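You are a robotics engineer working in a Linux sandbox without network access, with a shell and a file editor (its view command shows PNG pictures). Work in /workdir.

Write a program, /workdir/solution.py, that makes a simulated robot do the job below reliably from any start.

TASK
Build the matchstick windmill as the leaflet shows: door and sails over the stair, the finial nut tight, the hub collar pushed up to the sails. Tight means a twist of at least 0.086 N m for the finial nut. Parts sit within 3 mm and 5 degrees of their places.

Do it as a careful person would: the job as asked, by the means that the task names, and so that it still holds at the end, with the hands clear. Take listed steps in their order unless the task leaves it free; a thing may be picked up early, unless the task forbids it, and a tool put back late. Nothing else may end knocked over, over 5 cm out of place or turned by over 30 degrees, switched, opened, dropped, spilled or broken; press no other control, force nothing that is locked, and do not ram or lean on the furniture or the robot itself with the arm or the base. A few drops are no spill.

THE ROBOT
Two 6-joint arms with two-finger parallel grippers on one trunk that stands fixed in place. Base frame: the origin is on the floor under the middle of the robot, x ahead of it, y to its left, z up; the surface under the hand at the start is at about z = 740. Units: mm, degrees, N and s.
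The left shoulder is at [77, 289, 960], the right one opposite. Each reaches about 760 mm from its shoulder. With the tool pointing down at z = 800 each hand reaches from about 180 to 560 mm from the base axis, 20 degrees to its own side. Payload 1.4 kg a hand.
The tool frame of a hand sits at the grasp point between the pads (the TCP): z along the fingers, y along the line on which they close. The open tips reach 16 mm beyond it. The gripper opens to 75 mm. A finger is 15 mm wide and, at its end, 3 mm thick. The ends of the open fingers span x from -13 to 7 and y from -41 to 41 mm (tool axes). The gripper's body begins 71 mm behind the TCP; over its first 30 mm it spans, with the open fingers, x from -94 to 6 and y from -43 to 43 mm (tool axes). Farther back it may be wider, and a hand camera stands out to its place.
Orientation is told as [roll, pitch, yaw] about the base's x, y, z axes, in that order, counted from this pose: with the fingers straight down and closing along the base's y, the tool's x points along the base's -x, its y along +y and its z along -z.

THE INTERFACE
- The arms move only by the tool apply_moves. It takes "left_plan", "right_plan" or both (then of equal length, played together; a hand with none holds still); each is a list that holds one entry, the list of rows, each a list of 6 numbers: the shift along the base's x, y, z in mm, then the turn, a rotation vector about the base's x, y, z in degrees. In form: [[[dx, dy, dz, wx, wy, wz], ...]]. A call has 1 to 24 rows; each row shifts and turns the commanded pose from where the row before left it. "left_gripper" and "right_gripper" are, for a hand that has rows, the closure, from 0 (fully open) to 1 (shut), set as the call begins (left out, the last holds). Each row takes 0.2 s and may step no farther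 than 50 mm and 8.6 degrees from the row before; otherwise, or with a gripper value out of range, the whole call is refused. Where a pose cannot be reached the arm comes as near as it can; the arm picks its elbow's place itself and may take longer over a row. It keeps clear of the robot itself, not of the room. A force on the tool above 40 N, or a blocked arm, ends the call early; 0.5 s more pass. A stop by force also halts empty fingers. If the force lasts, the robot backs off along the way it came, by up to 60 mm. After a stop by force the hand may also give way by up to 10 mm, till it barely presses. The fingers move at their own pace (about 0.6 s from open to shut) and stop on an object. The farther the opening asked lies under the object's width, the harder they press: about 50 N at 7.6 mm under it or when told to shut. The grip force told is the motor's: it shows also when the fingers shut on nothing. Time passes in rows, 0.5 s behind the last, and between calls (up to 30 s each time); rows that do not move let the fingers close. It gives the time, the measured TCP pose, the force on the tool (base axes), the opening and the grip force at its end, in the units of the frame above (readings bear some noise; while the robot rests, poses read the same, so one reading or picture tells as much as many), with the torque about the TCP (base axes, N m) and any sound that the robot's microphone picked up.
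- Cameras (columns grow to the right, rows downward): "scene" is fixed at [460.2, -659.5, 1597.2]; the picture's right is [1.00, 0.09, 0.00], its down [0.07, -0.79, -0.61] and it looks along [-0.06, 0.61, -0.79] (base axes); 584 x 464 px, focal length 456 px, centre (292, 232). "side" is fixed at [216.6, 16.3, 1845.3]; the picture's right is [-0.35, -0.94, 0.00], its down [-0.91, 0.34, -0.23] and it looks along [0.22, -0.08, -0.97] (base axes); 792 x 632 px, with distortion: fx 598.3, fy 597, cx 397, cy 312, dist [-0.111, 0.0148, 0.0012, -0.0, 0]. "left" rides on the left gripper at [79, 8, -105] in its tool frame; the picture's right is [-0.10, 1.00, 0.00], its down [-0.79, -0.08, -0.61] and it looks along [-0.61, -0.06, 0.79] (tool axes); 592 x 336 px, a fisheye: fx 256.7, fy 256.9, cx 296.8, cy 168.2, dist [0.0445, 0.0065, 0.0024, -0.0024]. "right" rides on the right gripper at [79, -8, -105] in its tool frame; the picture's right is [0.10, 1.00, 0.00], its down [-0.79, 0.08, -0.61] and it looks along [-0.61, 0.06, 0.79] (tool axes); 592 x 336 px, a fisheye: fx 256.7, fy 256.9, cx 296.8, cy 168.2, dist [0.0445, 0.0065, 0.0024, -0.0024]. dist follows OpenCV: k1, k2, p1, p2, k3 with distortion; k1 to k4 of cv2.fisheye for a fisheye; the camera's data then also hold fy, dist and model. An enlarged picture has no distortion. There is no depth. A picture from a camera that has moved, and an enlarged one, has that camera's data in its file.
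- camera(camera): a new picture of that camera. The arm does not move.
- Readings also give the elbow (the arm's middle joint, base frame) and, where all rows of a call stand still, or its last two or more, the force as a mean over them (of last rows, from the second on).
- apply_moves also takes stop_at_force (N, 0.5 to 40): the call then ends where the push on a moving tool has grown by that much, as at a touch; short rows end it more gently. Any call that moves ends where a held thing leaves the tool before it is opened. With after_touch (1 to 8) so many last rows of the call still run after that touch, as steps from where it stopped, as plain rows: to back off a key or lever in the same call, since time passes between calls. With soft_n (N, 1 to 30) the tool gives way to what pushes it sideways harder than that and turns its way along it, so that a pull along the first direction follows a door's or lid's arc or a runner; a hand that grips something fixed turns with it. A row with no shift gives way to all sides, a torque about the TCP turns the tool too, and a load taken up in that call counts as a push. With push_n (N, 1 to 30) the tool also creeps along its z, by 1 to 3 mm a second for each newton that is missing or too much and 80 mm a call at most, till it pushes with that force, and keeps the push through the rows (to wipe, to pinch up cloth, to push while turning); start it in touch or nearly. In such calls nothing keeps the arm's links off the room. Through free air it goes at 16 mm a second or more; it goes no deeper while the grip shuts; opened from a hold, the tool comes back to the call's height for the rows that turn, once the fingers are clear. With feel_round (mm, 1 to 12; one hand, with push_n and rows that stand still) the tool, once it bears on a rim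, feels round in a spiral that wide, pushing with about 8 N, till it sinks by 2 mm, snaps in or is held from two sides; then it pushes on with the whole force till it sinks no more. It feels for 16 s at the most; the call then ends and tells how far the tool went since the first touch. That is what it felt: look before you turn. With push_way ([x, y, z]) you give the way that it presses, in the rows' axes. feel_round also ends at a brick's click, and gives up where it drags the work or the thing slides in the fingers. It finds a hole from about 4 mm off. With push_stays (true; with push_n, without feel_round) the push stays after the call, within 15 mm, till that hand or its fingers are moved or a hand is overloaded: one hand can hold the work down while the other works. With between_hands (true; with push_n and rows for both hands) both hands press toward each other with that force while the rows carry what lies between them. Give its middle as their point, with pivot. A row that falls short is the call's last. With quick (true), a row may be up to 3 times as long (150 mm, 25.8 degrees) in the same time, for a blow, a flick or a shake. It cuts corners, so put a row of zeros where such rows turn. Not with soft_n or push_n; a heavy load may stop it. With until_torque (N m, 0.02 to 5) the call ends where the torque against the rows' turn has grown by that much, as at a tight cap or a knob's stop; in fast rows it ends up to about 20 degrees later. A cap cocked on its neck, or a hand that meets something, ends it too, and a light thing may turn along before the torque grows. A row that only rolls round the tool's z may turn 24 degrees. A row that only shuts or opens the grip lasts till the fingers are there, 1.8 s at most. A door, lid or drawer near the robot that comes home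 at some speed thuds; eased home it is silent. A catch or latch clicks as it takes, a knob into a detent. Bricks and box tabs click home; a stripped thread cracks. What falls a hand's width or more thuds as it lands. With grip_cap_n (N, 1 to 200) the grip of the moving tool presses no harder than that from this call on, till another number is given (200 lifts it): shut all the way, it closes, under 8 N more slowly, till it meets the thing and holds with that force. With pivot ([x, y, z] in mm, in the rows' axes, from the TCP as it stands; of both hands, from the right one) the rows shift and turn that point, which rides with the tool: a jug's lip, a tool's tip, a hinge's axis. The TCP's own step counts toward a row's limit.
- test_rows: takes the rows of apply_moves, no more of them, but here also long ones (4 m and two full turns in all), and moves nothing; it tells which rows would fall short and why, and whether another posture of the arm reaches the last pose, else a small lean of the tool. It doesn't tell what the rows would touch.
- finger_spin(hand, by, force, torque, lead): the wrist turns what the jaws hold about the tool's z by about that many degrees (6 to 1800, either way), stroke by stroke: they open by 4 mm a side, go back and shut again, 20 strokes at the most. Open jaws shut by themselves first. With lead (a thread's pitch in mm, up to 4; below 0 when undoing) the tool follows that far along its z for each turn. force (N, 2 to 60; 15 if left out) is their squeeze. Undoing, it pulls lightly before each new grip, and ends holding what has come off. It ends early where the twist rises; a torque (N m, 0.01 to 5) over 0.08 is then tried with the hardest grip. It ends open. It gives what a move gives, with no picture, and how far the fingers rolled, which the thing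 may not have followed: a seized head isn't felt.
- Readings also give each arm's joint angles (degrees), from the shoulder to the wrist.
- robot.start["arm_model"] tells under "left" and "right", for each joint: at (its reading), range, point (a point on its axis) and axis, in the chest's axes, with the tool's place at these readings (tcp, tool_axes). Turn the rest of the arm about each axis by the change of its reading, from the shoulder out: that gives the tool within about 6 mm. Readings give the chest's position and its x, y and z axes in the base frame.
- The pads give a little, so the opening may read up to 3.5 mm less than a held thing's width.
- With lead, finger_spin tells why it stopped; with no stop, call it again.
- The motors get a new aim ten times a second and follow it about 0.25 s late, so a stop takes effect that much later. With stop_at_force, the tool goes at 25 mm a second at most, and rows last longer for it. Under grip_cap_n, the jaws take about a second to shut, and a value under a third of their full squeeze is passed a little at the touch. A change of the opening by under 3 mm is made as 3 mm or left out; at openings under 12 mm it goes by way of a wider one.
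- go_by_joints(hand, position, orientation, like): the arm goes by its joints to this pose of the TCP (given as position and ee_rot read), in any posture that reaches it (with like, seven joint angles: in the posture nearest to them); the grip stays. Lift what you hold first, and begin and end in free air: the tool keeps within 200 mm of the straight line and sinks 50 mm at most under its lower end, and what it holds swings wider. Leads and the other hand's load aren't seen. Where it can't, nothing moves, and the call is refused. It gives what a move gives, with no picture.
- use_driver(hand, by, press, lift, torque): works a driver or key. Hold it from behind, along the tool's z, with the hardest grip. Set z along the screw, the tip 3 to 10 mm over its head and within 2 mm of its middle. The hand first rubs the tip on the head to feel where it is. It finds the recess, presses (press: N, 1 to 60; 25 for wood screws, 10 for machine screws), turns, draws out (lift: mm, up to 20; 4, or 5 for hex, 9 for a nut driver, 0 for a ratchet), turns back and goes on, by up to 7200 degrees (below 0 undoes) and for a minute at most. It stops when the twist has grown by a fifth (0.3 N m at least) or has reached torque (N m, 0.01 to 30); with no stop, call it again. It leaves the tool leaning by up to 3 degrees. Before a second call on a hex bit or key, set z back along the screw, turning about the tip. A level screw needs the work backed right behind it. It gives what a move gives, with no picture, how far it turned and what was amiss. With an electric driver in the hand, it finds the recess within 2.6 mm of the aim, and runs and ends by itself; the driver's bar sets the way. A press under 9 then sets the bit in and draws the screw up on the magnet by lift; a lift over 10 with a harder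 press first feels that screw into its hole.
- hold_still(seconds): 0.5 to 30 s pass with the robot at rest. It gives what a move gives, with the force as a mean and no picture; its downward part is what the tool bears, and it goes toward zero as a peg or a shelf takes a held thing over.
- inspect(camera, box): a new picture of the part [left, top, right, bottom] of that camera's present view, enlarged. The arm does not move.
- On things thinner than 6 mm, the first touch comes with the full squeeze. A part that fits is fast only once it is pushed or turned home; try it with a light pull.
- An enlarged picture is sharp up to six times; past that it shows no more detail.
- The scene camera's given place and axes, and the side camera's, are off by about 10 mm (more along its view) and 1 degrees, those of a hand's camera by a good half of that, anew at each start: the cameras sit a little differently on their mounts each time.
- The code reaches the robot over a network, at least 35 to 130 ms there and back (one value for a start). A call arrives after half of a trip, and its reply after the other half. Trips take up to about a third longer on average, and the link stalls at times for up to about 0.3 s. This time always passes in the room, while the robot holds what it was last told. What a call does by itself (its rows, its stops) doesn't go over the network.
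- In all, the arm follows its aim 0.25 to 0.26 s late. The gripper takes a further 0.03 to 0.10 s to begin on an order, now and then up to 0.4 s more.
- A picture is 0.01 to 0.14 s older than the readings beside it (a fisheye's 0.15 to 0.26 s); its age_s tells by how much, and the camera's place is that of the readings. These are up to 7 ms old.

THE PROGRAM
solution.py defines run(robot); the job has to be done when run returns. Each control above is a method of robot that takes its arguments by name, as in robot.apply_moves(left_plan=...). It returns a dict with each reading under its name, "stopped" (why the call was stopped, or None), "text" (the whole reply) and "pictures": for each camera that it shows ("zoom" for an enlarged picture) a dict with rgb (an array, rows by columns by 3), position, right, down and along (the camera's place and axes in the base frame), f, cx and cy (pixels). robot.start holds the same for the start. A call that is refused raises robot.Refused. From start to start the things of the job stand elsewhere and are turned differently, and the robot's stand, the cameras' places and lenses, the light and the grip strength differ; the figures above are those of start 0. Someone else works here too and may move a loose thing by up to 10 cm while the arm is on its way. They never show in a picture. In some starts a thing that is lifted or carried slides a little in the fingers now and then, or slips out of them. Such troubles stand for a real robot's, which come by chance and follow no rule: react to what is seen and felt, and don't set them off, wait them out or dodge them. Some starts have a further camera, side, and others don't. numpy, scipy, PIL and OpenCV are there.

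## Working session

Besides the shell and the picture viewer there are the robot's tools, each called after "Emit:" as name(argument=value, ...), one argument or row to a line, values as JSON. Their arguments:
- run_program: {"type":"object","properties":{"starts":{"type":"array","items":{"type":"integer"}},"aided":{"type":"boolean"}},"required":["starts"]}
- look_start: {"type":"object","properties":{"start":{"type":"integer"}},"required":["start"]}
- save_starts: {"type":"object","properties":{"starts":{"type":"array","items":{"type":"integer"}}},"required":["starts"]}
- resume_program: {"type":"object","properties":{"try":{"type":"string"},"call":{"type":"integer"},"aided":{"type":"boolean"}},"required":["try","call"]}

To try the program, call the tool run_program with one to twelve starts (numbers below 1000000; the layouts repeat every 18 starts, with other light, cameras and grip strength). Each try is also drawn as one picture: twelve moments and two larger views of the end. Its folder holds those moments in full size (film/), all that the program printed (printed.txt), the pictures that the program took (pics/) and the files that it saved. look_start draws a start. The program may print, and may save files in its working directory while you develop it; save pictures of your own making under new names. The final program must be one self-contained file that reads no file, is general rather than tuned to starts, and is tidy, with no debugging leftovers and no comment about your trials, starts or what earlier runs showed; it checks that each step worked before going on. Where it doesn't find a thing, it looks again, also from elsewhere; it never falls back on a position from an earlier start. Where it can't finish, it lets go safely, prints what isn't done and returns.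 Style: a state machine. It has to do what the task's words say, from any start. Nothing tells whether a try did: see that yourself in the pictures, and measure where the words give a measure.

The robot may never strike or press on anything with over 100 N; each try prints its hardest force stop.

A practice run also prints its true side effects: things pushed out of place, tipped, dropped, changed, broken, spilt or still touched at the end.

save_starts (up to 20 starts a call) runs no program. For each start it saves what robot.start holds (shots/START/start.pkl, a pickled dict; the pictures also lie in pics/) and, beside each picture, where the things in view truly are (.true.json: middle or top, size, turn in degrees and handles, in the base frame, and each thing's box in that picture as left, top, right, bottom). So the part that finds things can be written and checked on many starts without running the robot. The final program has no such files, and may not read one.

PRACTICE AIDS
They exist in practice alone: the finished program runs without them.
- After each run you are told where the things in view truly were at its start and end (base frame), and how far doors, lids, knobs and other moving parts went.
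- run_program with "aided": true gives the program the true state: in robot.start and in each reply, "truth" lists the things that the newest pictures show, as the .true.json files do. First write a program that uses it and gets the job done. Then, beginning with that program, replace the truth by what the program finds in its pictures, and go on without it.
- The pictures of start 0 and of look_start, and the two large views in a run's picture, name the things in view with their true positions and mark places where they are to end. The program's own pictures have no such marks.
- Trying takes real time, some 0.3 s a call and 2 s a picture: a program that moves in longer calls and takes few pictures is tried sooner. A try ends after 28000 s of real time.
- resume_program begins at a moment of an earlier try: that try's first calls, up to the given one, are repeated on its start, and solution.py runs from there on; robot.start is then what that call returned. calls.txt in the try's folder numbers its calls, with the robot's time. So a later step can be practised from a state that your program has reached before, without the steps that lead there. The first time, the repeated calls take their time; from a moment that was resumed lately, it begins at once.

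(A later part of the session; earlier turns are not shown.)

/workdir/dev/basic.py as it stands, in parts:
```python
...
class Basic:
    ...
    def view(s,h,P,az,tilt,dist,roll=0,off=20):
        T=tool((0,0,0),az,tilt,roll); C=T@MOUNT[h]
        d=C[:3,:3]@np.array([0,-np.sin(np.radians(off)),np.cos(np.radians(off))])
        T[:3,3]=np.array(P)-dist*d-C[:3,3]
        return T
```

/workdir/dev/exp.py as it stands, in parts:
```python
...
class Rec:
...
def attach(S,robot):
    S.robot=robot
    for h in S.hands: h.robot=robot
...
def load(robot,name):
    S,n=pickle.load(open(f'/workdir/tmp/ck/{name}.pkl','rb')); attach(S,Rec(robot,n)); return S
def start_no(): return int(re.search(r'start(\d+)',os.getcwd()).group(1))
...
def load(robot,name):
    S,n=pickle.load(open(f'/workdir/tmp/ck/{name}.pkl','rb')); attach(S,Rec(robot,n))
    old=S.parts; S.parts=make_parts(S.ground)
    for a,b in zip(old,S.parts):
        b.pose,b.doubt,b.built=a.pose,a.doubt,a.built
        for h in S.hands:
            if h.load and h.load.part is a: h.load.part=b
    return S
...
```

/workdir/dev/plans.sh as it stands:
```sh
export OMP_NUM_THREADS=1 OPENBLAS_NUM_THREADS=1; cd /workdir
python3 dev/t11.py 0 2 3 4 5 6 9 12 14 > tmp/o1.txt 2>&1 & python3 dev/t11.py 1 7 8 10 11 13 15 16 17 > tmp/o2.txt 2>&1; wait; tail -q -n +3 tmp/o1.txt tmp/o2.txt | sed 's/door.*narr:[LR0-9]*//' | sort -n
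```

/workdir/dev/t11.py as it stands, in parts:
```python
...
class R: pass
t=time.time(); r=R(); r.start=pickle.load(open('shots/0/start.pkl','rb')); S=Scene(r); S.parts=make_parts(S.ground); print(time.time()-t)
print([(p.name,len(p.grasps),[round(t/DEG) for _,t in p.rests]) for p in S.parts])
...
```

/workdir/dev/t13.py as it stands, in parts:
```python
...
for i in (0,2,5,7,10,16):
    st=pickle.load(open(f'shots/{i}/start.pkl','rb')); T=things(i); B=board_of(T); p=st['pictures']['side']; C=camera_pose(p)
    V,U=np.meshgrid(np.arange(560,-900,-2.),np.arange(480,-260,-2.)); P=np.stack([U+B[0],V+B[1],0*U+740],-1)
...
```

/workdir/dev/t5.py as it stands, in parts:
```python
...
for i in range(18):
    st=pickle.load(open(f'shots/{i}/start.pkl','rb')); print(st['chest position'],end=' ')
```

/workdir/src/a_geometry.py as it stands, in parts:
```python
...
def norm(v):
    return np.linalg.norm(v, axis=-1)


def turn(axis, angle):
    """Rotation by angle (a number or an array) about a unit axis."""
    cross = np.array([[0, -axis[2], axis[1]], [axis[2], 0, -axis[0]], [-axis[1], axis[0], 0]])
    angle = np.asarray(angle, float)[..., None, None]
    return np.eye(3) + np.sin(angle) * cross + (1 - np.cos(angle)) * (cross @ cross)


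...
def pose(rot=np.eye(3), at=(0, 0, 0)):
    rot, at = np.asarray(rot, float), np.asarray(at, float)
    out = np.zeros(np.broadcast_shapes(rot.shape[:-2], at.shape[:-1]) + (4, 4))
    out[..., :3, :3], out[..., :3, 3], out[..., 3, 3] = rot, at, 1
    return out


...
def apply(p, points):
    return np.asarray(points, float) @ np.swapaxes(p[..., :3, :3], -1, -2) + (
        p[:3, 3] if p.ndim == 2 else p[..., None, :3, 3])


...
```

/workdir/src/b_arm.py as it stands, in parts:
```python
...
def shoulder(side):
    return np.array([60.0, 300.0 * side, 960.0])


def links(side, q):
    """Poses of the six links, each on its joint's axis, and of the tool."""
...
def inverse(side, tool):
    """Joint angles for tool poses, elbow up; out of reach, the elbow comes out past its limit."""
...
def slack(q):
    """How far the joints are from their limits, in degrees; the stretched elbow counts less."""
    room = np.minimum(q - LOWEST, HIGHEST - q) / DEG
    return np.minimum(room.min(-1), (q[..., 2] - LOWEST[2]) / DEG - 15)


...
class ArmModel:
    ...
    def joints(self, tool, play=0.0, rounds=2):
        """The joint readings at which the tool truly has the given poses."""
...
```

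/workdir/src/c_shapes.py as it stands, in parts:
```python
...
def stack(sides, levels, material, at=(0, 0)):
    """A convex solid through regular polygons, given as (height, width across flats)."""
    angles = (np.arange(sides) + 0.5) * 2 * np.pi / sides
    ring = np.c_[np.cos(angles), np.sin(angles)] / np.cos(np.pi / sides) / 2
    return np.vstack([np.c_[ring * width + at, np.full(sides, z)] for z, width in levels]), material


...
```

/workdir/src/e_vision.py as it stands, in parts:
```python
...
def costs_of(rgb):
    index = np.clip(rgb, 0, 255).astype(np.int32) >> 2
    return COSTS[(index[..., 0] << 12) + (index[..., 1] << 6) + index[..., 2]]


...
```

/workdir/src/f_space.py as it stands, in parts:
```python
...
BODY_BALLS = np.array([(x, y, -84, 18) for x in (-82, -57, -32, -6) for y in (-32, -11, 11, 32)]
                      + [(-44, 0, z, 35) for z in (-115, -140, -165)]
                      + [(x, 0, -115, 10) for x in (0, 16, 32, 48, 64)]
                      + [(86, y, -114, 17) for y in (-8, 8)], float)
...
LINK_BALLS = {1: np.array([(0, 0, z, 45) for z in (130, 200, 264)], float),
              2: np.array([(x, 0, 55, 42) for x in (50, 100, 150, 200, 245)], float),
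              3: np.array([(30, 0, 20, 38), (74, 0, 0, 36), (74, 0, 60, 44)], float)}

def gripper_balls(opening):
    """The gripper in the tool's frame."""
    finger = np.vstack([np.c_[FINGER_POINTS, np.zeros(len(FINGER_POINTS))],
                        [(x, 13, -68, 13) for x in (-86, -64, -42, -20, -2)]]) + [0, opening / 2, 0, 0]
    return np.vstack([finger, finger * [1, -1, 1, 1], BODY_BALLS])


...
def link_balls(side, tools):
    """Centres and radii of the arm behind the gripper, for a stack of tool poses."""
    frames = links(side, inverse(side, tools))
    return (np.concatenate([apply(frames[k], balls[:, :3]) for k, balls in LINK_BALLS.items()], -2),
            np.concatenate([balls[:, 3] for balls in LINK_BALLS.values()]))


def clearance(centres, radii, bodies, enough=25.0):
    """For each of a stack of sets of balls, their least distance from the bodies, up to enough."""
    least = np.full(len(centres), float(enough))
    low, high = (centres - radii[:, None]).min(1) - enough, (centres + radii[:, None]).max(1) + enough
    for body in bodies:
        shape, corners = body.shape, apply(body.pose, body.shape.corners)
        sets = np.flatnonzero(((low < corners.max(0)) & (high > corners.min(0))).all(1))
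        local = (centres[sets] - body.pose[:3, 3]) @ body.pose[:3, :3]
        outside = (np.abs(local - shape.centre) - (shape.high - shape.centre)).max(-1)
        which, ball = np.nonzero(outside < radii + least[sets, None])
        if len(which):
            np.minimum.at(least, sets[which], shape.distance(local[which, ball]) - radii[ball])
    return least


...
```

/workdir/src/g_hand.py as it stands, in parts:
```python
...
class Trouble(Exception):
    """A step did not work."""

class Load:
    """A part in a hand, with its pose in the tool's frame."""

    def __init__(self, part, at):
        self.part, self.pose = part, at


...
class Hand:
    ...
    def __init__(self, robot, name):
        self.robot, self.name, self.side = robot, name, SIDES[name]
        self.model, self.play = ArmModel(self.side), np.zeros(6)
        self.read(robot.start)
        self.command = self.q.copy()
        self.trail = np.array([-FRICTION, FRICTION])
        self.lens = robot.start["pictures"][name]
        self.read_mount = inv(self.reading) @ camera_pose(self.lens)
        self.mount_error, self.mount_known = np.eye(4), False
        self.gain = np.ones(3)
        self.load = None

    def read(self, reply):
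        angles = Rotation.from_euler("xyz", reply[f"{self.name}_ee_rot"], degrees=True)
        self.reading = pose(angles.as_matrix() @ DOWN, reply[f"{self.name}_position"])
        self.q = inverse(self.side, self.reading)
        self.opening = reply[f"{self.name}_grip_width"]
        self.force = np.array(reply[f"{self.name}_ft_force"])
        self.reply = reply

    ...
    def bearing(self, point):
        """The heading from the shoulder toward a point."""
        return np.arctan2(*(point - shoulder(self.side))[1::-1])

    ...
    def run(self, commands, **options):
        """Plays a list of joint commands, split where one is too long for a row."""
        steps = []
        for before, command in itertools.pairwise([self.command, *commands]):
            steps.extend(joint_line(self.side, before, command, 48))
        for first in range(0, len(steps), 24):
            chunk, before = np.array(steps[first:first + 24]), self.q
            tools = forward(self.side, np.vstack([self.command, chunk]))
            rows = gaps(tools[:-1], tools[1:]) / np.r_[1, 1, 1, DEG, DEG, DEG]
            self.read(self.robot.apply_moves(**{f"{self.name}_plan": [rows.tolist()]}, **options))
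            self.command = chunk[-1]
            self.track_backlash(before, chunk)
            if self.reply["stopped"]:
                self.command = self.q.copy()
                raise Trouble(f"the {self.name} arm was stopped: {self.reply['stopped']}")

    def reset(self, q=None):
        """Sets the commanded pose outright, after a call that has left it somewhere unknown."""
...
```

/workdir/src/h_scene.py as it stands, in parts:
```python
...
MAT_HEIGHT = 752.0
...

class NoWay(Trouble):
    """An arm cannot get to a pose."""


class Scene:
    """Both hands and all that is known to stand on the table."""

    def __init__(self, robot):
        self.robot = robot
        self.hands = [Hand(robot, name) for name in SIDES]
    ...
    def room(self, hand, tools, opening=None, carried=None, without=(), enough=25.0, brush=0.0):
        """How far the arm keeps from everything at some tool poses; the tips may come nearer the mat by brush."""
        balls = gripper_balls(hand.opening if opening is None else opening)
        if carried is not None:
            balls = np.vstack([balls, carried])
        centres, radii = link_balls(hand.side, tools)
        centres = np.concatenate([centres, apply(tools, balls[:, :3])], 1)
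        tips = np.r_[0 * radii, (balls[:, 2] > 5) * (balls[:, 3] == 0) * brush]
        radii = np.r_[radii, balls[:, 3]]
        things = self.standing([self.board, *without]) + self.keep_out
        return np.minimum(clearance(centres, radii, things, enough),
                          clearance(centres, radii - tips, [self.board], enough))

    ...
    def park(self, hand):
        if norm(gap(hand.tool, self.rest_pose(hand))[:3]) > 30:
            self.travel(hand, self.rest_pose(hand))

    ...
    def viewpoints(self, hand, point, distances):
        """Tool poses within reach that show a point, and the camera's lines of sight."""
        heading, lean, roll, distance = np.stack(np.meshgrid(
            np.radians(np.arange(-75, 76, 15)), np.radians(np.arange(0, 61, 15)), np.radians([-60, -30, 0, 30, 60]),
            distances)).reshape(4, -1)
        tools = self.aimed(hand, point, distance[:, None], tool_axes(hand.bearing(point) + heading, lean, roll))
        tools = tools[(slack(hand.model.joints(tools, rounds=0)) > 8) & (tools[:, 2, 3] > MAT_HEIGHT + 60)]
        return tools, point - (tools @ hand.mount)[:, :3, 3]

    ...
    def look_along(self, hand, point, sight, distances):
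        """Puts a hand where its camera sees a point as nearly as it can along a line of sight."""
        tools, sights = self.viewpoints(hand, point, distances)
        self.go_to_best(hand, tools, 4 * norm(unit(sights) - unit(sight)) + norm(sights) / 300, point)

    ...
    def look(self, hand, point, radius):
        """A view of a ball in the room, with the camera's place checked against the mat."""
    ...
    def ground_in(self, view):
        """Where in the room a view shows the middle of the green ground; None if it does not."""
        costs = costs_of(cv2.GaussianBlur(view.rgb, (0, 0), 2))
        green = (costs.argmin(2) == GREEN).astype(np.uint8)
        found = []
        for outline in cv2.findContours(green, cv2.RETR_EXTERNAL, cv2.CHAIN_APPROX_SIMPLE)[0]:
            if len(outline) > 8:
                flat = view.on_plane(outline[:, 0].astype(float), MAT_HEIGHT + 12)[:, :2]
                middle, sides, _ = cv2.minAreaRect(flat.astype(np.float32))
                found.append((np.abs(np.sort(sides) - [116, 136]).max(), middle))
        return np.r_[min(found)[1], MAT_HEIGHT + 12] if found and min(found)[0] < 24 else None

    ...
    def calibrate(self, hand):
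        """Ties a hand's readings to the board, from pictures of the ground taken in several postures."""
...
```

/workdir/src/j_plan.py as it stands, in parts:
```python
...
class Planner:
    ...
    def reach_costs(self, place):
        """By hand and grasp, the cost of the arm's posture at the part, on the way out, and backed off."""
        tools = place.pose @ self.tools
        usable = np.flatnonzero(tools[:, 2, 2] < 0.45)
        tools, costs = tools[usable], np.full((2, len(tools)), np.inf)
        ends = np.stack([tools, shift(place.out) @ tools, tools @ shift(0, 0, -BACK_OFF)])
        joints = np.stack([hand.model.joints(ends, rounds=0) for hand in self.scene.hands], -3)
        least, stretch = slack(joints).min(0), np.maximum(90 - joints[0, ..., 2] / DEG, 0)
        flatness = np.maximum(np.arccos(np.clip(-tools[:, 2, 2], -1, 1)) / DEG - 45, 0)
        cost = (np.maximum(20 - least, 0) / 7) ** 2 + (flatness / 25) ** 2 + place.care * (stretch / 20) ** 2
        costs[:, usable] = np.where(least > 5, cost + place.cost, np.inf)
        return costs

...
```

```bash
cd /workdir && export OMP_NUM_THREADS=1 OPENBLAS_NUM_THREADS=1 && cat > tmp/bf.py <<'E'
import sys; sys.path.insert(0,'dev')
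from exp import *
D=pickle.load(open('tmp/body.pkl','rb')); T=np.array([t for t,_ in D]); hit=np.array(['body' in t for _,t in D]); oth=[t for _,t in D if 'body' not in t and 'in reach' not in t]; print(len(oth),oth[:2])
balls=gripper_balls(75); C=apply(T,balls[:,:3]); r=balls[:,3]; lc,lr=link_balls(1,T)
q=inverse(1,T); F=links(1,q)
up=np.stack([apply(F[1],[(0,0,z)])[:,0] for z in range(-90,200,15)],1); up[:,:6]=shoulder(1)+np.outer(range(-90,0,15),Z)
dself=(norm(C[:,:,None]-up[:,None])-r[:,None]).min((1,2))
def dbox(xf,zt,zb,ym,C,r):
    d=np.abs(C-[0,0,(zt+zb)/2])-[xf,ym,(zt-zb)/2]; return (norm(np.maximum(d,0))+np.minimum(d.max(-1),0)-r).min(1)
res=[]
for xf in range(160,215,5):
  for zt in range(840,895,5):
    for ym in (400,420,440,460):
      d=np.minimum(dbox(xf,zt,790,ym,C,r),dbox(xf,zt,790,ym,lc[:,3:],lr[3:]))
      for rs in (30,45,60): res.append(((((d<0)|(dself<rs))!=hit).sum(),xf,zt,ym,rs))
print(sorted(res)[:8])
_,xf,zt,ym,rs=min(res); d=dbox(xf,zt,790,ym,C,r)
for k in np.flatnonzero(((d<0)|(dself<rs))!=hit): print(hit[k],round(d[k]),round(dself[k]),T[k,:3,3].round(),(q[k]/DEG).round(),re.findall('short by (\S+)',D[k][1]))
E
python3 tmp/bf.py
```

```text
0 []
[(np.int64(18), 165, 850, 460, 45), (np.int64(20), 165, 850, 440, 45), (np.int64(20), 165, 850, 460, 30), (np.int64(21), 165, 845, 460, 45), (np.int64(21), 165, 850, 420, 45), (np.int64(21), 165, 855, 460, 45), (np.int64(22), 165, 850, 440, 30), (np.int64(22), 165, 855, 440, 45)]
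False 70 37 [169. 368. 944.] [-50. -26. 133.  70.  78.   7.] []
False -3 152 [290. 113. 786.] [ 51.  13. 145.  -5. 110.  -4.] []
True 5 146 [251. 389. 800.] [-37.   4. 147.  29.  90.  78.] ['6.0']
False -8 142 [259.  98. 768.] [ 52.  13. 155. -21.  98. -13.] []
True 27 111 [179. 495. 799.] [-70.  11. 139.  25.  78.  16.] ['115.0']
False -7 116 [285. 266. 770.] [  5.   1. 166. -17.  76. -34.] []
False -7 139 [240. 423. 759.] [-22.  11. 155.   1.  95. -47.] []
True 24 108 [180. 488. 810.] [-56.   3. 143.  24.  85. -25.] ['168.0']
False -1 136 [291. 429. 756.] [-10.  21. 150. -11. 115. -25.] []
True 48 132 [157. 504. 907.] [-77.  -9. 130.  52.  62. -53.] ['187.0']
False -12 130 [230. 373. 758.] [-21.  10. 153.  17.  78. -78.] []
False -2 100 [237. 153. 798.] [ 55.   7. 146.  15. 112.   4.] []
True 4 164 [202. 469. 796.] [-68.  15. 138.  34.  53. -69.] ['203.0']
True 6 52 [214. 251. 776.] [ -8.   2. 162.   8.  70.  19.] ['9.0']
False -13 176 [262. 498. 753.] [-53.  31. 124.  23.  71. -15.] []
True 26 122 [155. 506. 778.] [-66.  19. 134.  27.  90.   3.] ['144.0']
False -2 127 [233. 385. 782.] [-30.  -2. 157.  13.  98.  57.] []
False 129 44 [241. 266. 989.] [ 29. -59. 145.  47. 106. -16.] []/workdir/tmp/bf.py:18: SyntaxWarning: invalid escape sequence '\S'
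  for k in np.flatnonzero(((d<0)|(dself<rs))!=hit): print(hit[k],round(d[k]),round(dself[k]),T[k,:3,3].round(),(q[k]/DEG).round(),re.findall('short by (\S+)',D[k][1]))
```

```bash
cd /workdir && export OMP_NUM_THREADS=1 OPENBLAS_NUM_THREADS=1 && python3 - <<'E'
s=open('tmp/bf.py').read()
s=s.replace("T=np.array([t for t,_ in D])","D=[(t,x) for t,x in D if 'body' not in x or float(re.findall(r'short by (\\S+)',x)[0])<60]; T=np.array([t for t,_ in D])").replace("range(160,215,5)","range(140,185,3)").replace("range(840,895,5)","range(835,875,5)").replace("'short by (\\S+)',D","r'short by (\\S+)',D")
exec(s)
print({tuple(np.round(pickle.load(open(f'shots/{i}/start.pkl','rb'))['chest position'])) for i in range(18)})
E
```

```text
0 []
[(np.int64(10), 164, 850, 420, 45), (np.int64(11), 164, 850, 440, 45), (np.int64(12), 164, 850, 420, 30), (np.int64(12), 164, 850, 460, 45), (np.int64(13), 161, 850, 420, 45), (np.int64(13), 164, 845, 420, 45), (np.int64(13), 164, 850, 400, 45), (np.int64(13), 164, 850, 440, 30)]
False 70 37 [169. 368. 944.] [-50. -26. 133.  70.  78.   7.] []
False -2 152 [290. 113. 786.] [ 51.  13. 145.  -5. 110.  -4.] []
True 6 146 [251. 389. 800.] [-37.   4. 147.  29.  90.  78.] ['6.0']
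False -7 142 [259.  98. 768.] [ 52.  13. 155. -21.  98. -13.] []
False -6 116 [285. 266. 770.] [  5.   1. 166. -17.  76. -34.] []
False -1 100 [237. 153. 798.] [ 55.   7. 146.  15. 112.   4.] []
True 20 134 [202. 445. 774.] [-48.  19. 137.  29.  96.  35.] ['54.0']
True 7 52 [214. 251. 776.] [ -8.   2. 162.   8.  70.  19.] ['9.0']
False -1 127 [233. 385. 782.] [-30.  -2. 157.  13.  98.  57.] []
False 130 44 [241. 266. 989.] [ 29. -59. 145.  47. 106. -16.] []
{(np.float64(0.0), np.float64(0.0), np.float64(960.0))}
```

```bash
cd /workdir
python3 - <<'E'
p='src/f_space.py'; s=open(p).read()
s=s.replace('''def clearance(centres''','''def body_room(side, q):
    """How far a hand keeps from the beam that bears the arms and from its own upper arm."""
    frames = links(side, q)
    balls = np.vstack([BODY_BALLS[[0, 3, 12, 15, 16, 18, -2, -1]], [(0, y, -70, 14) for y in (-50, 50)]])
    centres = np.concatenate([apply(frames[6], balls[:, :3]), apply(frames[3], LINK_BALLS[3][:, :3])], -2)
    radii = np.r_[balls[:, 3], LINK_BALLS[3][:, 3]]
    beam = norm(np.maximum(np.abs(centres - BEAM_MIDDLE) - BEAM_SIZE / 2, 0))
    arm = norm(centres[..., None, :] - apply(frames[1], np.outer([-50, 0, 50, 100, 150], Z))[..., None, :, :])
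    return (np.minimum(beam, arm.min(-1) - 40) - radii).min(-1)


def clearance(centres''')
s=s.replace('''def gripper_balls(opening):''','''BEAM_MIDDLE, BEAM_SIZE = np.array([30.0, 0, 820]), np.array([272.0, 848, 64])


def gripper_balls(opening):''').replace('''float)}


BEAM_MIDDLE''','''float)}
BEAM_MIDDLE''')
open(p,'w').write(s)
p='src/h_scene.py'; s=open(p).read()
s=s.replace('''        return np.minimum(clearance(centres, radii, things, enough),
                          clearance(centres, radii - tips, [self.board], enough))''','''        return np.min([clearance(centres, radii, things, enough),
                       clearance(centres, radii - tips, [self.board], enough),
                       body_room(hand.side, hand.model.joints(tools, rounds=0))], 0)''')
s=s.replace('''        tools = tools[(slack(hand.model.joints(tools, rounds=0)) > 8) & (tools[:, 2, 3] > MAT_HEIGHT + 60)]
''','''        q = hand.model.joints(tools, rounds=0)
        tools = tools[(slack(q) > 8) & (body_room(hand.side, q) > 22) & (tools[:, 2, 3] > MAT_HEIGHT + 60)]
''')
s=s.replace('''        costs = costs_of(cv2.GaussianBlur(view.rgb, (0, 0), 2))
        green = (costs.argmin(2) == GREEN).astype(np.uint8)
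''','''        red, green, blue = np.moveaxis(cv2.GaussianBlur(view.rgb, (0, 0), 2), 2, 0)
        green = (green > 1.06 * np.maximum(red, blue) + 2).astype(np.uint8)
''')
open(p,'w').write(s)
p='src/j_plan.py'; s=open(p).read()
s=s.replace('''        costs[:, usable] = np.where(least > 5, cost + place.cost, np.inf)
''','''        for h, hand in enumerate(self.scene.hands):
            free = np.flatnonzero(least[h] > 5)
            free = free[body_room(hand.side, joints[:, h, free]).min(0) > 2] if len(free) else free
            costs[h, usable[free]] = cost[h, free] + place.cost
''')
open(p,'w').write(s)
p='src/g_hand.py'; s=open(p).read()
s=s.replace('''        self.gain = np.ones(3)
''','''        rgb = self.lens["rgb"].reshape(-1, 3) + 1.0
        rgb = rgb[rgb.max(1) > np.percentile(rgb.max(1), 35)]
        self.gain = 1 / np.median(rgb / rgb.mean(1, keepdims=True), 0)
''')
s=s.replace('''                raise Trouble(f"the {self.name} arm was stopped: {self.reply['stopped']}")
''','''                raise Stopped(f"the {self.name} arm was stopped: {self.reply['stopped']}")
            if "out of reach" in self.reply["text"]:
                self.reset()
                raise NoWay(f"the {self.name} arm fell short")
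''')
s=s.replace('''class Load:''','''class NoWay(Trouble):
    """An arm cannot get to a pose."""


class Stopped(Trouble):
    """A move ended early."""


class Load:''')
open(p,'w').write(s)
p='src/h_scene.py'; s=open(p).read()
s=s.replace('''class NoWay(Trouble):
    """An arm cannot get to a pose."""


''','')
open(p,'w').write(s)
E
sed -i 's/S.parts=make_parts(S.ground); print/S.parts=make_parts(S.ground); S.keep_out=[S.surroundings]; print/' dev/t11.py
cat > solution.py <<'E'
import sys; sys.path.insert(0,'/workdir/dev')
from exp import *
@guarded
def run(robot):
    t0=time.time()
    S=Scene(Rec(robot)); V=[]
    for h in S.hands:
        S.calibrate(h); S.park(h)
    out=[]
    for h in S.hands:
        for k,(x,y) in enumerate(((110,85),(-110,85),(-110,255),(110,255),(110,425),(-110,425))):
            P=apply(S.board.pose,(x,y*h.side,0)); sight=turn(Z,h.bearing(P))@[.6,0,-.8]
            try: S.look_along(h,P,sight,(380,430))
            except Trouble as e: print(x,y,e); continue
            v=S.look(h,P,150); out.append('%.2f'%(v.fit.share)); v.rgb=v.rgb.round().clip(0,255).astype(np.uint8); v.closed={}; v.lines=None; V.append(v)
        S.park(h)
    print([(h.mount_known,len(h.model.sightings)) for h in S.hands],' '.join(out),S.robot.n,'%.0fs'%(time.time()-t0)); r=S.robot; attach(S,None); pickle.dump((S,V),open(f'/workdir/tmp/survey_{start_no()}.pkl','wb')); attach(S,r)
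E
time bash dev/plans.sh
```

```text
0 [474.  30.] 1s stai:L5  head:R3 roof:R13 fini:R17 tail:R9 wind:R5 red :R7 blue:L3 hub :R4
1 [474.  30.] 2s stai:LL6  head:L15 roof:L4 fini:R9 tail:R9 wind:R5 red :R4 blue:L3 hub :R4
2 [374.  80.] 6s stai:LL4  head:L7 roof:R5 fini:R6 tail:R6 wind:FAIL red :L3 blue:L2 hub :FAIL
3 [374. 180.] 8s stai:L3  head:FAIL roof:RL7 fini:L8 tail:L14 wind:FAIL red :FAIL blue:L2 hub :R21
4 [374.  30.] 4s stai:L3  head:R2 roof:R6 fini:R5 tail:R3 wind:FAIL red :R9 blue:R2 hub :FAIL
5 [474.  80.] 4s stai:LL5  head:R18 roof:R14 fini:R7 tail:RLL22 wind:L5 red :R20 blue:L2 hub :R8
6 [424. 180.] 3s stai:RL15  head:L5 roof:R16 fini:R8 tail:RL20 wind:L6 red :R6 blue:L3 hub :R14
7 [424. 180.] 3s stai:L3  head:L1 roof:L6 fini:L16 tail:RLL19 wind:L6 red :L3 blue:L3 hub :R14
8 [474.  80.] 5s stai:L19  head:RL5 roof:R11 fini:R22 tail:RR23 wind:L5 red :L3 blue:L2 hub :R8
9 [474. 130.] 11s stai:L9  head:R23 roof:L4 fini:RL23 tail:RLL27 wind:L7 red :L3 blue:L2 hub :R13
10 [524. 180.] 5s stai:LL5  head:FAIL roof:RL13 fini:L6 tail:FAIL wind:L5 red :LL25 blue:R11 hub :L9
11 [474. 230.] 7s stai:L16  head:L3 roof:L4 fini:FAIL tail:FAIL wind:L5 red :L12 blue:R9 hub :L4
12 [474. 130.] 6s stai:LL5  head:LL13 roof:RL8 fini:R18 tail:RLL22 wind:L5 red :R18 blue:L2 hub :R13
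13 [424.  80.] 2s stai:L4  head:R4 roof:R10 fini:R11 tail:R11 wind:L6 red :L3 blue:L2 hub :R20
14 [374. 180.] 7s stai:L18  head:L4 roof:RL9 fini:FAIL tail:L14 wind:FAIL red :FAIL blue:L2 hub :R21
15 [474. 130.] 6s stai:L4  head:L2 roof:R21 fini:L10 tail:RLL22 wind:L5 red :R17 blue:L2 hub :R13
16 [424.  80.] 3s stai:L8  head:R8 roof:L5 fini:L7 tail:R11 wind:L6 red :FAIL blue:L2 hub :R20
17 [474.  30.] 2s stai:L5  head:R15 roof:L7 fini:R6 tail:R9 wind:R5 red :FAIL blue:L3 hub :R4
real	0m55.213s
user	1m33.829s
sys	0m0.427s
```

Emit:
run_program(
  starts=[1,5,7,8,10,11,13,14,16,17],
)

```text
start 1: the program ran to its end; ended at 33 s after 24 calls; force stops 0; side effects: none; picture: runs/035_start1/film.png
truly, at the start (base frame, mm): door tier middle [329.0, 268.0, 772.0], turned -16.0 degrees; wide tier middle [306.0, 130.0, 768.0], turned -59.0 degrees; mill gallery middle [566.0, 171.0, 766.0], turned -178.0 degrees; medium tier middle [455.0, 230.0, 772.0], turned 174.0 degrees; narrow tier middle [514.0, 413.0, 772.0], turned -40.0 degrees; door stair middle [347.0, 380.0, 758.0], turned 103.0 degrees; mill head middle [306.0, -56.0, 778.0], turned 100.0 degrees; mill roof middle [363.0, -163.0, 763.0], turned -71.0 degrees; tail vane middle [543.0, -335.0, 778.0], turned -90.0 degrees; wind shaft middle [400.0, -110.0, 760.0], turned -90.0 degrees; sail arm middle [539.0, -220.0, 764.0], turned -11.0 degrees; sail arm middle [374.0, -245.0, 818.0], turned -6.0 degrees; hub collar middle [374.0, -340.0, 763.0], turned -90.0 degrees; finial nut middle [467.0, -102.0, 761.0], turned 18.0 degrees; windmill kit board middle [474.0, 30.0, 759.0], turned -90.0 degrees; mill ground middle [489.0, 30.0, 763.0], turned -90.0 degrees
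truly, at the end (base frame, mm): door tier middle [329.0, 268.0, 772.0], turned -16.0 degrees; wide tier middle [306.0, 130.0, 768.0], turned -59.0 degrees; mill gallery middle [566.0, 171.0, 766.0], turned -178.0 degrees; medium tier middle [455.0, 230.0, 772.0], turned 174.0 degrees; narrow tier middle [514.0, 413.0, 772.0], turned -40.0 degrees; door stair middle [347.0, 380.0, 758.0], turned 103.0 degrees; mill head middle [306.0, -56.0, 778.0], turned 100.0 degrees; mill roof middle [363.0, -163.0, 763.0], turned -71.0 degrees; tail vane middle [543.0, -335.0, 778.0], turned -90.0 degrees; wind shaft middle [400.0, -110.0, 760.0], turned -90.0 degrees; sail arm middle [539.0, -220.0, 764.0], turned -11.0 degrees; sail arm middle [374.0, -245.0, 818.0], turned -6.0 degrees; hub collar middle [374.0, -340.0, 763.0], turned -90.0 degrees; finial nut middle [467.0, -102.0, 761.0], turned 18.0 degrees; rubbing cork middle [319.0, -532.0, 771.0], turned -90.0 degrees; burnisher middle [389.0, -532.0, 779.0], turned -90.0 degrees
         ~^^^^^^^
  File "solution.py", line 8, in run
    S.calibrate(h); S.park(h)
    ~~~~~~~~~~~^^^
  File "/workdir/src/h_scene.py", line 273, in calibrate
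    raise Trouble(f"the {hand.name} camera does not find the ground")
g_hand.Trouble: the right camera does not find the ground

CK 035_start1 crash 24

start 5: the program ran to its end; ended at 81 s after 56 calls; force stops 0; side effects: none; picture: runs/035_start5/film.png
truly, at the start (base frame, mm): door tier middle [308.0, 73.0, 769.0], turned -11.0 degrees; wide tier middle [335.0, 470.0, 772.0], turned 19.0 degrees; mill gallery middle [581.0, 393.0, 766.0], turned 143.0 degrees; medium tier middle [531.0, 220.0, 772.0], turned 44.0 degrees; narrow tier middle [325.0, 163.0, 772.0], turned 21.0 degrees; door stair middle [342.0, 263.0, 758.0], turned 56.0 degrees; mill head middle [605.0, -39.0, 781.0], turned -167.0 degrees; mill roof middle [591.0, -336.0, 763.0], turned -143.0 degrees; tail vane middle [543.0, -285.0, 778.0], turned -90.0 degrees; wind shaft middle [401.0, -60.0, 760.0], turned -90.0 degrees; sail arm middle [453.0, -151.0, 764.0], turned -170.0 degrees; sail arm middle [374.0, -195.0, 818.0], turned 7.0 degrees; hub collar middle [374.0, -290.0, 763.0], turned -90.0 degrees; finial nut middle [326.0, -155.0, 760.0], turned 19.0 degrees; windmill kit board middle [474.0, 80.0, 759.0], turned -90.0 degrees; mill ground middle [489.0, 80.0, 763.0], turned -90.0 degrees
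truly, at the end (base frame, mm): door tier middle [308.0, 73.0, 769.0], turned -11.0 degrees; wide tier middle [335.0, 470.0, 772.0], turned 19.0 degrees; mill gallery middle [581.0, 393.0, 766.0], turned 143.0 degrees; medium tier middle [531.0, 220.0, 772.0], turned 44.0 degrees; narrow tier middle [325.0, 163.0, 772.0], turned 21.0 degrees; door stair middle [342.0, 263.0, 758.0], turned 56.0 degrees; mill head middle [605.0, -39.0, 781.0], turned -167.0 degrees; mill roof middle [591.0, -336.0, 763.0], turned -143.0 degrees; tail vane middle [543.0, -285.0, 778.0], turned -90.0 degrees; wind shaft middle [401.0, -60.0, 760.0], turned -90.0 degrees; sail arm middle [453.0, -151.0, 764.0], turned -170.0 degrees; sail arm middle [374.0, -195.0, 818.0], turned 7.0 degrees; hub collar middle [374.0, -290.0, 763.0], turned -90.0 degrees; finial nut middle [326.0, -155.0, 760.0], turned 19.0 degrees; rubbing cork middle [319.0, -482.0, 771.0], turned -90.0 degrees; burnisher middle [389.0, -482.0, 779.0], turned -90.0 degrees
[(True, 12), (True, 12)] 0.82 0.82 0.82 0.76 0.67 0.77 0.90 0.91 0.87 0.81 0.85 0.80 56 52s

start 7: the program ran to its end; ended at 83 s after 54 calls; force stops 0; side effects: none; picture: runs/035_start7/film.png
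truly, at the start (base frame, mm): door tier middle [442.0, 420.0, 772.0], turned 38.0 degrees; wide tier middle [298.0, 616.0, 768.0], turned 177.0 degrees; mill gallery middle [336.0, 428.0, 766.0], turned 167.0 degrees; medium tier middle [431.0, 578.0, 772.0], turned -33.0 degrees; narrow tier middle [304.0, 236.0, 772.0], turned 140.0 degrees; door stair middle [340.0, 334.0, 758.0], turned 177.0 degrees; mill head middle [349.0, -19.0, 781.0], turned -175.0 degrees; mill roof middle [502.0, -125.0, 763.0], turned -157.0 degrees; tail vane middle [493.0, -185.0, 778.0], turned -90.0 degrees; wind shaft middle [350.0, 40.0, 760.0], turned -90.0 degrees; sail arm middle [499.0, 33.0, 764.0], turned 156.0 degrees; sail arm middle [324.0, -95.0, 818.0], turned -12.0 degrees; hub collar middle [324.0, -190.0, 763.0], turned -90.0 degrees; finial nut middle [255.0, -168.0, 748.0], turned 142.0 degrees; windmill kit board middle [424.0, 180.0, 759.0], turned -90.0 degrees; mill ground middle [439.0, 180.0, 763.0], turned -90.0 degrees
truly, at the end (base frame, mm): door tier middle [442.0, 420.0, 772.0], turned 38.0 degrees; wide tier middle [298.0, 616.0, 768.0], turned 177.0 degrees; mill gallery middle [336.0, 428.0, 766.0], turned 167.0 degrees; medium tier middle [431.0, 578.0, 772.0], turned -33.0 degrees; narrow tier middle [304.0, 236.0, 772.0], turned 140.0 degrees; door stair middle [340.0, 334.0, 758.0], turned 177.0 degrees; mill head middle [349.0, -19.0, 781.0], turned -175.0 degrees; mill roof middle [502.0, -125.0, 763.0], turned -157.0 degrees; tail vane middle [493.0, -185.0, 778.0], turned -90.0 degrees; wind shaft middle [350.0, 40.0, 760.0], turned -90.0 degrees; sail arm middle [499.0, 33.0, 764.0], turned 156.0 degrees; sail arm middle [324.0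, -95.0, 818.0], turned -12.0 degrees; hub collar middle [324.0, -190.0, 763.0], turned -90.0 degrees; finial nut middle [255.0, -168.0, 748.0], turned 142.0 degrees; rubbing cork middle [269.0, -382.0, 771.0], turned -90.0 degrees; wax tin middle [269.0, -462.0, 760.0], turned -90.0 degrees
[(True, 12), (True, 11)] 0.89 0.81 0.74 0.84 0.84 0.79 0.91 0.80 0.82 0.82 0.79 0.74 54 51s

start 8: the program ran to its end; ended at 81 s after 54 calls; force stops 0; side effects: none; picture: runs/035_start8/film.png
truly, at the start (base frame, mm): door tier middle [338.0, 213.0, 772.0], turned 113.0 degrees; wide tier middle [442.0, 317.0, 772.0], turned -56.0 degrees; mill gallery middle [448.0, 430.0, 766.0], turned 123.0 degrees; medium tier middle [351.0, 120.0, 772.0], turned 105.0 degrees; narrow tier middle [521.0, 237.0, 772.0], turned 30.0 degrees; door stair middle [357.0, 335.0, 758.0], turned 143.0 degrees; mill head middle [621.0, -282.0, 781.0], turned 69.0 degrees; mill roof middle [510.0, -335.0, 763.0], turned 17.0 degrees; tail vane middle [543.0, -285.0, 778.0], turned -90.0 degrees; wind shaft middle [400.0, -60.0, 760.0], turned -90.0 degrees; sail arm middle [337.0, -5.0, 764.0], turned 104.0 degrees; sail arm middle [374.0, -195.0, 818.0], turned 17.0 degrees; hub collar middle [374.0, -290.0, 763.0], turned -90.0 degrees; finial nut middle [401.0, -329.0, 761.0], turned 139.0 degrees; windmill kit board middle [474.0, 80.0, 759.0], turned -90.0 degrees; mill ground middle [489.0, 80.0, 763.0], turned -90.0 degrees
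truly, at the end (base frame, mm): door tier middle [338.0, 213.0, 772.0], turned 113.0 degrees; wide tier middle [442.0, 317.0, 772.0], turned -56.0 degrees; mill gallery middle [448.0, 430.0, 766.0], turned 123.0 degrees; medium tier middle [351.0, 120.0, 772.0], turned 105.0 degrees; narrow tier middle [521.0, 237.0, 772.0], turned 30.0 degrees; door stair middle [357.0, 335.0, 758.0], turned 143.0 degrees; mill head middle [621.0, -282.0, 781.0], turned 69.0 degrees; mill roof middle [510.0, -335.0, 763.0], turned 17.0 degrees; tail vane middle [543.0, -285.0, 778.0], turned -90.0 degrees; wind shaft middle [400.0, -60.0, 760.0], turned -90.0 degrees; sail arm middle [337.0, -5.0, 764.0], turned 104.0 degrees; sail arm middle [374.0, -195.0, 818.0], turned 17.0 degrees; hub collar middle [374.0, -290.0, 763.0], turned -90.0 degrees; finial nut middle [401.0, -329.0, 761.0], turned 139.0 degrees; rubbing cork middle [319.0, -482.0, 771.0], turned -90.0 degrees; burnisher middle [389.0, -482.0, 779.0], turned -90.0 degrees
[(True, 12), (True, 11)] 0.93 0.87 0.77 0.84 0.79 0.75 0.91 0.78 0.82 0.86 0.81 0.79 54 53s

start 10: the program ran to its end; ended at 83 s after 53 calls; force stops 0; side effects: none; picture: runs/035_start10/film.png
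truly, at the start (base frame, mm): door tier middle [453.0, 319.0, 772.0], turned -107.0 degrees; wide tier middle [573.0, 540.0, 772.0], turned -151.0 degrees; mill gallery middle [604.0, 445.0, 766.0], turned -90.0 degrees; medium tier middle [353.0, 209.0, 767.0], turned 79.0 degrees; narrow tier middle [518.0, 429.0, 772.0], turned -63.0 degrees; door stair middle [363.0, 483.0, 754.0], turned 100.0 degrees; mill head middle [684.0, -163.0, 779.0], turned 111.0 degrees; mill roof middle [486.0, -251.0, 760.0], turned 162.0 degrees; tail vane middle [593.0, -185.0, 778.0], turned -90.0 degrees; wind shaft middle [450.0, 40.0, 760.0], turned -90.0 degrees; sail arm middle [609.0, -43.0, 764.0], turned 108.0 degrees; sail arm middle [424.0, -95.0, 818.0], turned -167.0 degrees; hub collar middle [424.0, -190.0, 763.0], turned -90.0 degrees; finial nut middle [399.0, 115.0, 761.0], turned -33.0 degrees; rubbing cork middle [369.0, -382.0, 771.0], turned -90.0 degrees; wax tin middle [369.0, -462.0, 760.0], turned -90.0 degrees
truly, at the end (base frame, mm): door tier middle [453.0, 319.0, 772.0], turned -107.0 degrees; wide tier middle [573.0, 540.0, 772.0], turned -151.0 degrees; mill gallery middle [604.0, 445.0, 766.0], turned -90.0 degrees; medium tier middle [353.0, 209.0, 767.0], turned 79.0 degrees; narrow tier middle [518.0, 429.0, 772.0], turned -63.0 degrees; door stair middle [363.0, 483.0, 754.0], turned 100.0 degrees; mill head middle [684.0, -163.0, 779.0], turned 111.0 degrees; mill roof middle [486.0, -251.0, 760.0], turned 162.0 degrees; tail vane middle [593.0, -185.0, 778.0], turned -90.0 degrees; wind shaft middle [450.0, 40.0, 760.0], turned -90.0 degrees; sail arm middle [609.0, -43.0, 764.0], turned 108.0 degrees; sail arm middle [424.0, -95.0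, 818.0], turned -167.0 degrees; hub collar middle [424.0, -190.0, 763.0], turned -90.0 degrees; finial nut middle [399.0, 115.0, 761.0], turned -33.0 degrees; rubbing cork middle [369.0, -382.0, 771.0], turned -90.0 degrees; wax tin middle [369.0, -462.0, 760.0], turned -90.0 degrees
[(True, 12), (True, 10)] 0.91 0.84 0.80 0.70 0.68 0.77 0.89 0.84 0.81 0.79 0.73 0.72 53 54s

start 11: the program ran to its end; ended at 83 s after 55 calls; force stops 0; side effects: none; picture: runs/035_start11/film.png
truly, at the start (base frame, mm): door tier middle [497.0, 390.0, 772.0], turned -151.0 degrees; wide tier middle [355.0, 206.0, 772.0], turned -162.0 degrees; mill gallery middle [315.0, 429.0, 765.0], turned 24.0 degrees; medium tier middle [430.0, 591.0, 772.0], turned 26.0 degrees; narrow tier middle [597.0, 499.0, 772.0], turned -130.0 degrees; door stair middle [363.0, 294.0, 758.0], turned 45.0 degrees; mill head middle [489.0, 113.0, 781.0], turned -35.0 degrees; mill roof middle [319.0, -198.0, 759.0], turned 39.0 degrees; tail vane middle [543.0, -135.0, 778.0], turned -90.0 degrees; wind shaft middle [400.0, 90.0, 760.0], turned -90.0 degrees; sail arm middle [529.0, -35.0, 764.0], turned 24.0 degrees; sail arm middle [374.0, -45.0, 818.0], turned -10.0 degrees; hub collar middle [374.0, -140.0, 763.0], turned -90.0 degrees; finial nut middle [675.0, -82.0, 748.0], turned 175.0 degrees; rubbing cork middle [319.0, -332.0, 771.0], turned -90.0 degrees; burnisher middle [389.0, -332.0, 779.0], turned -90.0 degrees
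truly, at the end (base frame, mm): door tier middle [497.0, 390.0, 772.0], turned -151.0 degrees; wide tier middle [355.0, 206.0, 772.0], turned -162.0 degrees; mill gallery middle [315.0, 429.0, 765.0], turned 24.0 degrees; medium tier middle [430.0, 591.0, 772.0], turned 26.0 degrees; narrow tier middle [597.0, 499.0, 772.0], turned -130.0 degrees; door stair middle [363.0, 294.0, 758.0], turned 45.0 degrees; mill head middle [489.0, 113.0, 781.0], turned -35.0 degrees; mill roof middle [319.0, -198.0, 759.0], turned 39.0 degrees; tail vane middle [543.0, -135.0, 778.0], turned -90.0 degrees; wind shaft middle [400.0, 90.0, 760.0], turned -90.0 degrees; sail arm middle [529.0, -35.0, 764.0], turned 24.0 degrees; sail arm middle [374.0, -45.0, 818.0], turned -10.0 degrees; hub collar middle [374.0, -140.0, 763.0], turned -90.0 degrees; finial nut middle [675.0, -82.0, 748.0], turned 175.0 degrees; rubbing cork middle [319.0, -332.0, 771.0], turned -90.0 degrees; wax tin middle [319.0, -412.0, 760.0], turned -90.0 degrees
[(True, 12), (True, 10)] 0.85 0.82 0.81 0.83 0.88 0.79 0.88 0.75 0.84 0.87 0.84 0.77 55 55s

start 13: the program ran to its end; ended at 76 s after 54 calls; force stops 0; side effects: none; picture: runs/035_start13/film.png
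truly, at the start (base frame, mm): door tier middle [535.0, 192.0, 772.0], turned 157.0 degrees; wide tier middle [307.0, 519.0, 768.0], turned -30.0 degrees; mill gallery middle [306.0, 371.0, 766.0], turned 160.0 degrees; medium tier middle [335.0, 217.0, 772.0], turned 25.0 degrees; narrow tier middle [440.0, 278.0, 772.0], turned 59.0 degrees; door stair middle [406.0, 360.0, 758.0], turned -32.0 degrees; mill head middle [276.0, 100.0, 781.0], turned -7.0 degrees; mill roof middle [529.0, -160.0, 763.0], turned 149.0 degrees; tail vane middle [493.0, -285.0, 778.0], turned -90.0 degrees; wind shaft middle [350.0, -60.0, 760.0], turned -90.0 degrees; sail arm middle [327.0, -93.0, 764.0], turned -176.0 degrees; sail arm middle [324.0, -195.0, 818.0], turned -15.0 degrees; hub collar middle [324.0, -290.0, 763.0], turned -90.0 degrees; finial nut middle [257.0, -54.0, 749.0], turned 120.0 degrees; windmill kit board middle [424.0, 80.0, 759.0], turned -90.0 degrees; mill ground middle [439.0, 80.0, 763.0], turned -90.0 degrees
truly, at the end (base frame, mm): door tier middle [535.0, 192.0, 772.0], turned 157.0 degrees; wide tier middle [307.0, 519.0, 768.0], turned -30.0 degrees; mill gallery middle [306.0, 371.0, 766.0], turned 160.0 degrees; medium tier middle [335.0, 217.0, 772.0], turned 25.0 degrees; narrow tier middle [440.0, 278.0, 772.0], turned 59.0 degrees; door stair middle [406.0, 360.0, 758.0], turned -32.0 degrees; mill head middle [276.0, 100.0, 781.0], turned -7.0 degrees; mill roof middle [529.0, -160.0, 763.0], turned 149.0 degrees; tail vane middle [493.0, -285.0, 778.0], turned -90.0 degrees; wind shaft middle [350.0, -60.0, 760.0], turned -90.0 degrees; sail arm middle [327.0, -93.0, 764.0], turned -176.0 degrees; sail arm middle [324.0, -195.0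, 818.0], turned -15.0 degrees; hub collar middle [324.0, -290.0, 763.0], turned -90.0 degrees; finial nut middle [257.0, -54.0, 749.0], turned 120.0 degrees; rubbing cork middle [269.0, -482.0, 771.0], turned -90.0 degrees; burnisher middle [339.0, -482.0, 779.0], turned -90.0 degrees
[(True, 12), (True, 11)] 0.88 0.87 0.75 0.82 0.90 0.79 0.86 0.85 0.82 0.85 0.79 0.77 54 48s

start 14: the program ran to its end; ended at 81 s after 56 calls; force stops 0; side effects: none; picture: runs/035_start14/film.png
truly, at the start (base frame, mm): door tier middle [487.0, 297.0, 772.0], turned 38.0 degrees; wide tier middle [315.0, 620.0, 768.0], turned 30.0 degrees; mill gallery middle [435.0, 492.0, 766.0], turned 45.0 degrees; medium tier middle [254.0, 295.0, 772.0], turned 148.0 degrees; narrow tier middle [322.0, 449.0, 772.0], turned 103.0 degrees; door stair middle [334.0, 283.0, 758.0], turned 55.0 degrees; mill head middle [391.0, -124.0, 781.0], turned 171.0 degrees; mill roof middle [533.0, -105.0, 760.0], turned 150.0 degrees; tail vane middle [443.0, -185.0, 778.0], turned -90.0 degrees; wind shaft middle [300.0, 40.0, 760.0], turned -90.0 degrees; sail arm middle [217.0, -138.0, 752.0], turned -87.0 degrees; sail arm middle [274.0, -95.0, 818.0], turned -176.0 degrees; hub collar middle [274.0, -190.0, 763.0], turned -90.0 degrees; finial nut middle [495.0, 185.0, 761.0], turned 15.0 degrees; mill ground middle [389.0, 180.0, 763.0], turned -90.0 degrees; windmill kit board middle [374.0, 180.0, 759.0], turned -90.0 degrees
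truly, at the end (base frame, mm): door tier middle [487.0, 297.0, 772.0], turned 38.0 degrees; wide tier middle [315.0, 620.0, 768.0], turned 30.0 degrees; mill gallery middle [435.0, 492.0, 766.0], turned 45.0 degrees; medium tier middle [254.0, 295.0, 772.0], turned 148.0 degrees; narrow tier middle [322.0, 449.0, 772.0], turned 103.0 degrees; door stair middle [334.0, 283.0, 758.0], turned 55.0 degrees; mill head middle [391.0, -124.0, 781.0], turned 171.0 degrees; mill roof middle [533.0, -105.0, 760.0], turned 150.0 degrees; tail vane middle [443.0, -185.0, 778.0], turned -90.0 degrees; wind shaft middle [300.0, 40.0, 760.0], turned -90.0 degrees; sail arm middle [217.0, -138.0, 752.0], turned -87.0 degrees; sail arm middle [274.0, -95.0, 818.0], turned -176.0 degrees; hub collar middle [274.0, -190.0, 763.0], turned -90.0 degrees; finial nut middle [495.0, 185.0, 761.0], turned 15.0 degrees; rubbing cork middle [219.0, -382.0, 771.0], turned -90.0 degrees; burnisher middle [289.0, -382.0, 779.0], turned -90.0 degrees
[(True, 12), (True, 12)] 0.81 0.84 0.82 0.75 0.69 0.76 0.86 0.87 0.82 0.84 0.78 0.72 56 55s

start 16: the program ran to its end; ended at 84 s after 56 calls; force stops 0; side effects: none; picture: runs/035_start16/film.png
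truly, at the start (base frame, mm): door tier middle [293.0, 93.0, 772.0], turned -176.0 degrees; wide tier middle [524.0, 271.0, 772.0], turned 90.0 degrees; mill gallery middle [259.0, 451.0, 764.0], turned 8.0 degrees; medium tier middle [254.0, 234.0, 767.0], turned 151.0 degrees; narrow tier middle [542.0, 186.0, 772.0], turned -35.0 degrees; door stair middle [381.0, 520.0, 746.0], turned -104.0 degrees; mill head middle [469.0, -90.0, 781.0], turned 6.0 degrees; mill roof middle [566.0, -2.0, 763.0], turned 0.0 degrees; tail vane middle [493.0, -285.0, 778.0], turned -90.0 degrees; wind shaft middle [350.0, -60.0, 760.0], turned -90.0 degrees; sail arm middle [322.0, -363.0, 748.0], turned 10.0 degrees; sail arm middle [324.0, -195.0, 818.0], turned -130.0 degrees; hub collar middle [324.0, -290.0, 763.0], turned -90.0 degrees; finial nut middle [250.0, -102.0, 752.0], turned -149.0 degrees; mill ground middle [439.0, 80.0, 763.0], turned -90.0 degrees; windmill kit board middle [424.0, 80.0, 759.0], turned -90.0 degrees
truly, at the end (base frame, mm): door tier middle [293.0, 93.0, 772.0], turned -176.0 degrees; wide tier middle [524.0, 271.0, 772.0], turned 90.0 degrees; mill gallery middle [259.0, 451.0, 764.0], turned 8.0 degrees; medium tier middle [254.0, 234.0, 767.0], turned 151.0 degrees; narrow tier middle [542.0, 186.0, 772.0], turned -35.0 degrees; door stair middle [381.0, 520.0, 746.0], turned -104.0 degrees; mill head middle [469.0, -90.0, 781.0], turned 6.0 degrees; mill roof middle [566.0, -2.0, 763.0], turned 0.0 degrees; tail vane middle [493.0, -285.0, 778.0], turned -90.0 degrees; wind shaft middle [350.0, -60.0, 760.0], turned -90.0 degrees; sail arm middle [322.0, -363.0, 748.0], turned 10.0 degrees; sail arm middle [324.0, -195.0, 818.0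], turned -130.0 degrees; hub collar middle [324.0, -290.0, 763.0], turned -90.0 degrees; finial nut middle [250.0, -102.0, 752.0], turned -149.0 degrees; rubbing cork middle [269.0, -482.0, 771.0], turned -90.0 degrees; burnisher middle [339.0, -482.0, 779.0], turned -90.0 degrees
[(True, 12), (True, 12)] 0.84 0.88 0.90 0.83 0.92 0.85 0.82 0.86 0.86 0.76 0.89 0.80 56 51s

start 17: the program ran to its end; ended at 33 s after 24 calls; force stops 0; side effects: none; picture: runs/035_start17/film.png
truly, at the start (base frame, mm): door tier middle [329.0, -15.0, 772.0], turned 130.0 degrees; wide tier middle [479.0, 442.0, 772.0], turned -175.0 degrees; mill gallery middle [573.0, 173.0, 766.0], turned -76.0 degrees; medium tier middle [494.0, 306.0, 772.0], turned -15.0 degrees; narrow tier middle [392.0, 283.0, 772.0], turned 114.0 degrees; door stair middle [442.0, 167.0, 758.0], turned -170.0 degrees; mill head middle [514.0, -278.0, 781.0], turned -102.0 degrees; mill roof middle [515.0, -140.0, 763.0], turned 64.0 degrees; tail vane middle [543.0, -335.0, 778.0], turned -90.0 degrees; wind shaft middle [400.0, -110.0, 760.0], turned -90.0 degrees; sail arm middle [647.0, -223.0, 743.0], turned 95.0 degrees; sail arm middle [374.0, -245.0, 818.0], turned 79.0 degrees; hub collar middle [374.0, -340.0, 763.0], turned -90.0 degrees; finial nut middle [473.0, -342.0, 761.0], turned -85.0 degrees; windmill kit board middle [474.0, 30.0, 759.0], turned -90.0 degrees; mill ground middle [489.0, 30.0, 763.0], turned -90.0 degrees
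truly, at the end (base frame, mm): door tier middle [329.0, -15.0, 772.0], turned 130.0 degrees; wide tier middle [479.0, 442.0, 772.0], turned -175.0 degrees; mill gallery middle [573.0, 173.0, 766.0], turned -76.0 degrees; medium tier middle [494.0, 306.0, 772.0], turned -15.0 degrees; narrow tier middle [392.0, 283.0, 772.0], turned 114.0 degrees; door stair middle [442.0, 167.0, 758.0], turned -170.0 degrees; mill head middle [514.0, -278.0, 781.0], turned -102.0 degrees; mill roof middle [515.0, -140.0, 763.0], turned 64.0 degrees; tail vane middle [543.0, -335.0, 778.0], turned -90.0 degrees; wind shaft middle [400.0, -110.0, 760.0], turned -90.0 degrees; sail arm middle [647.0, -223.0, 743.0], turned 95.0 degrees; sail arm middle [374.0, -245.0, 818.0], turned 79.0 degrees; hub collar middle [374.0, -340.0, 763.0], turned -90.0 degrees; finial nut middle [473.0, -342.0, 761.0], turned -85.0 degrees; rubbing cork middle [319.0, -532.0, 771.0], turned -90.0 degrees; burnisher middle [389.0, -532.0, 779.0], turned -90.0 degrees
         ~^^^^^^^
  File "solution.py", line 8, in run
    S.calibrate(h); S.park(h)
    ~~~~~~~~~~~^^^
  File "/workdir/src/h_scene.py", line 273, in calibrate
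    raise Trouble(f"the {hand.name} camera does not find the ground")
g_hand.Trouble: the right camera does not find the ground

CK 035_start17 crash 24
```

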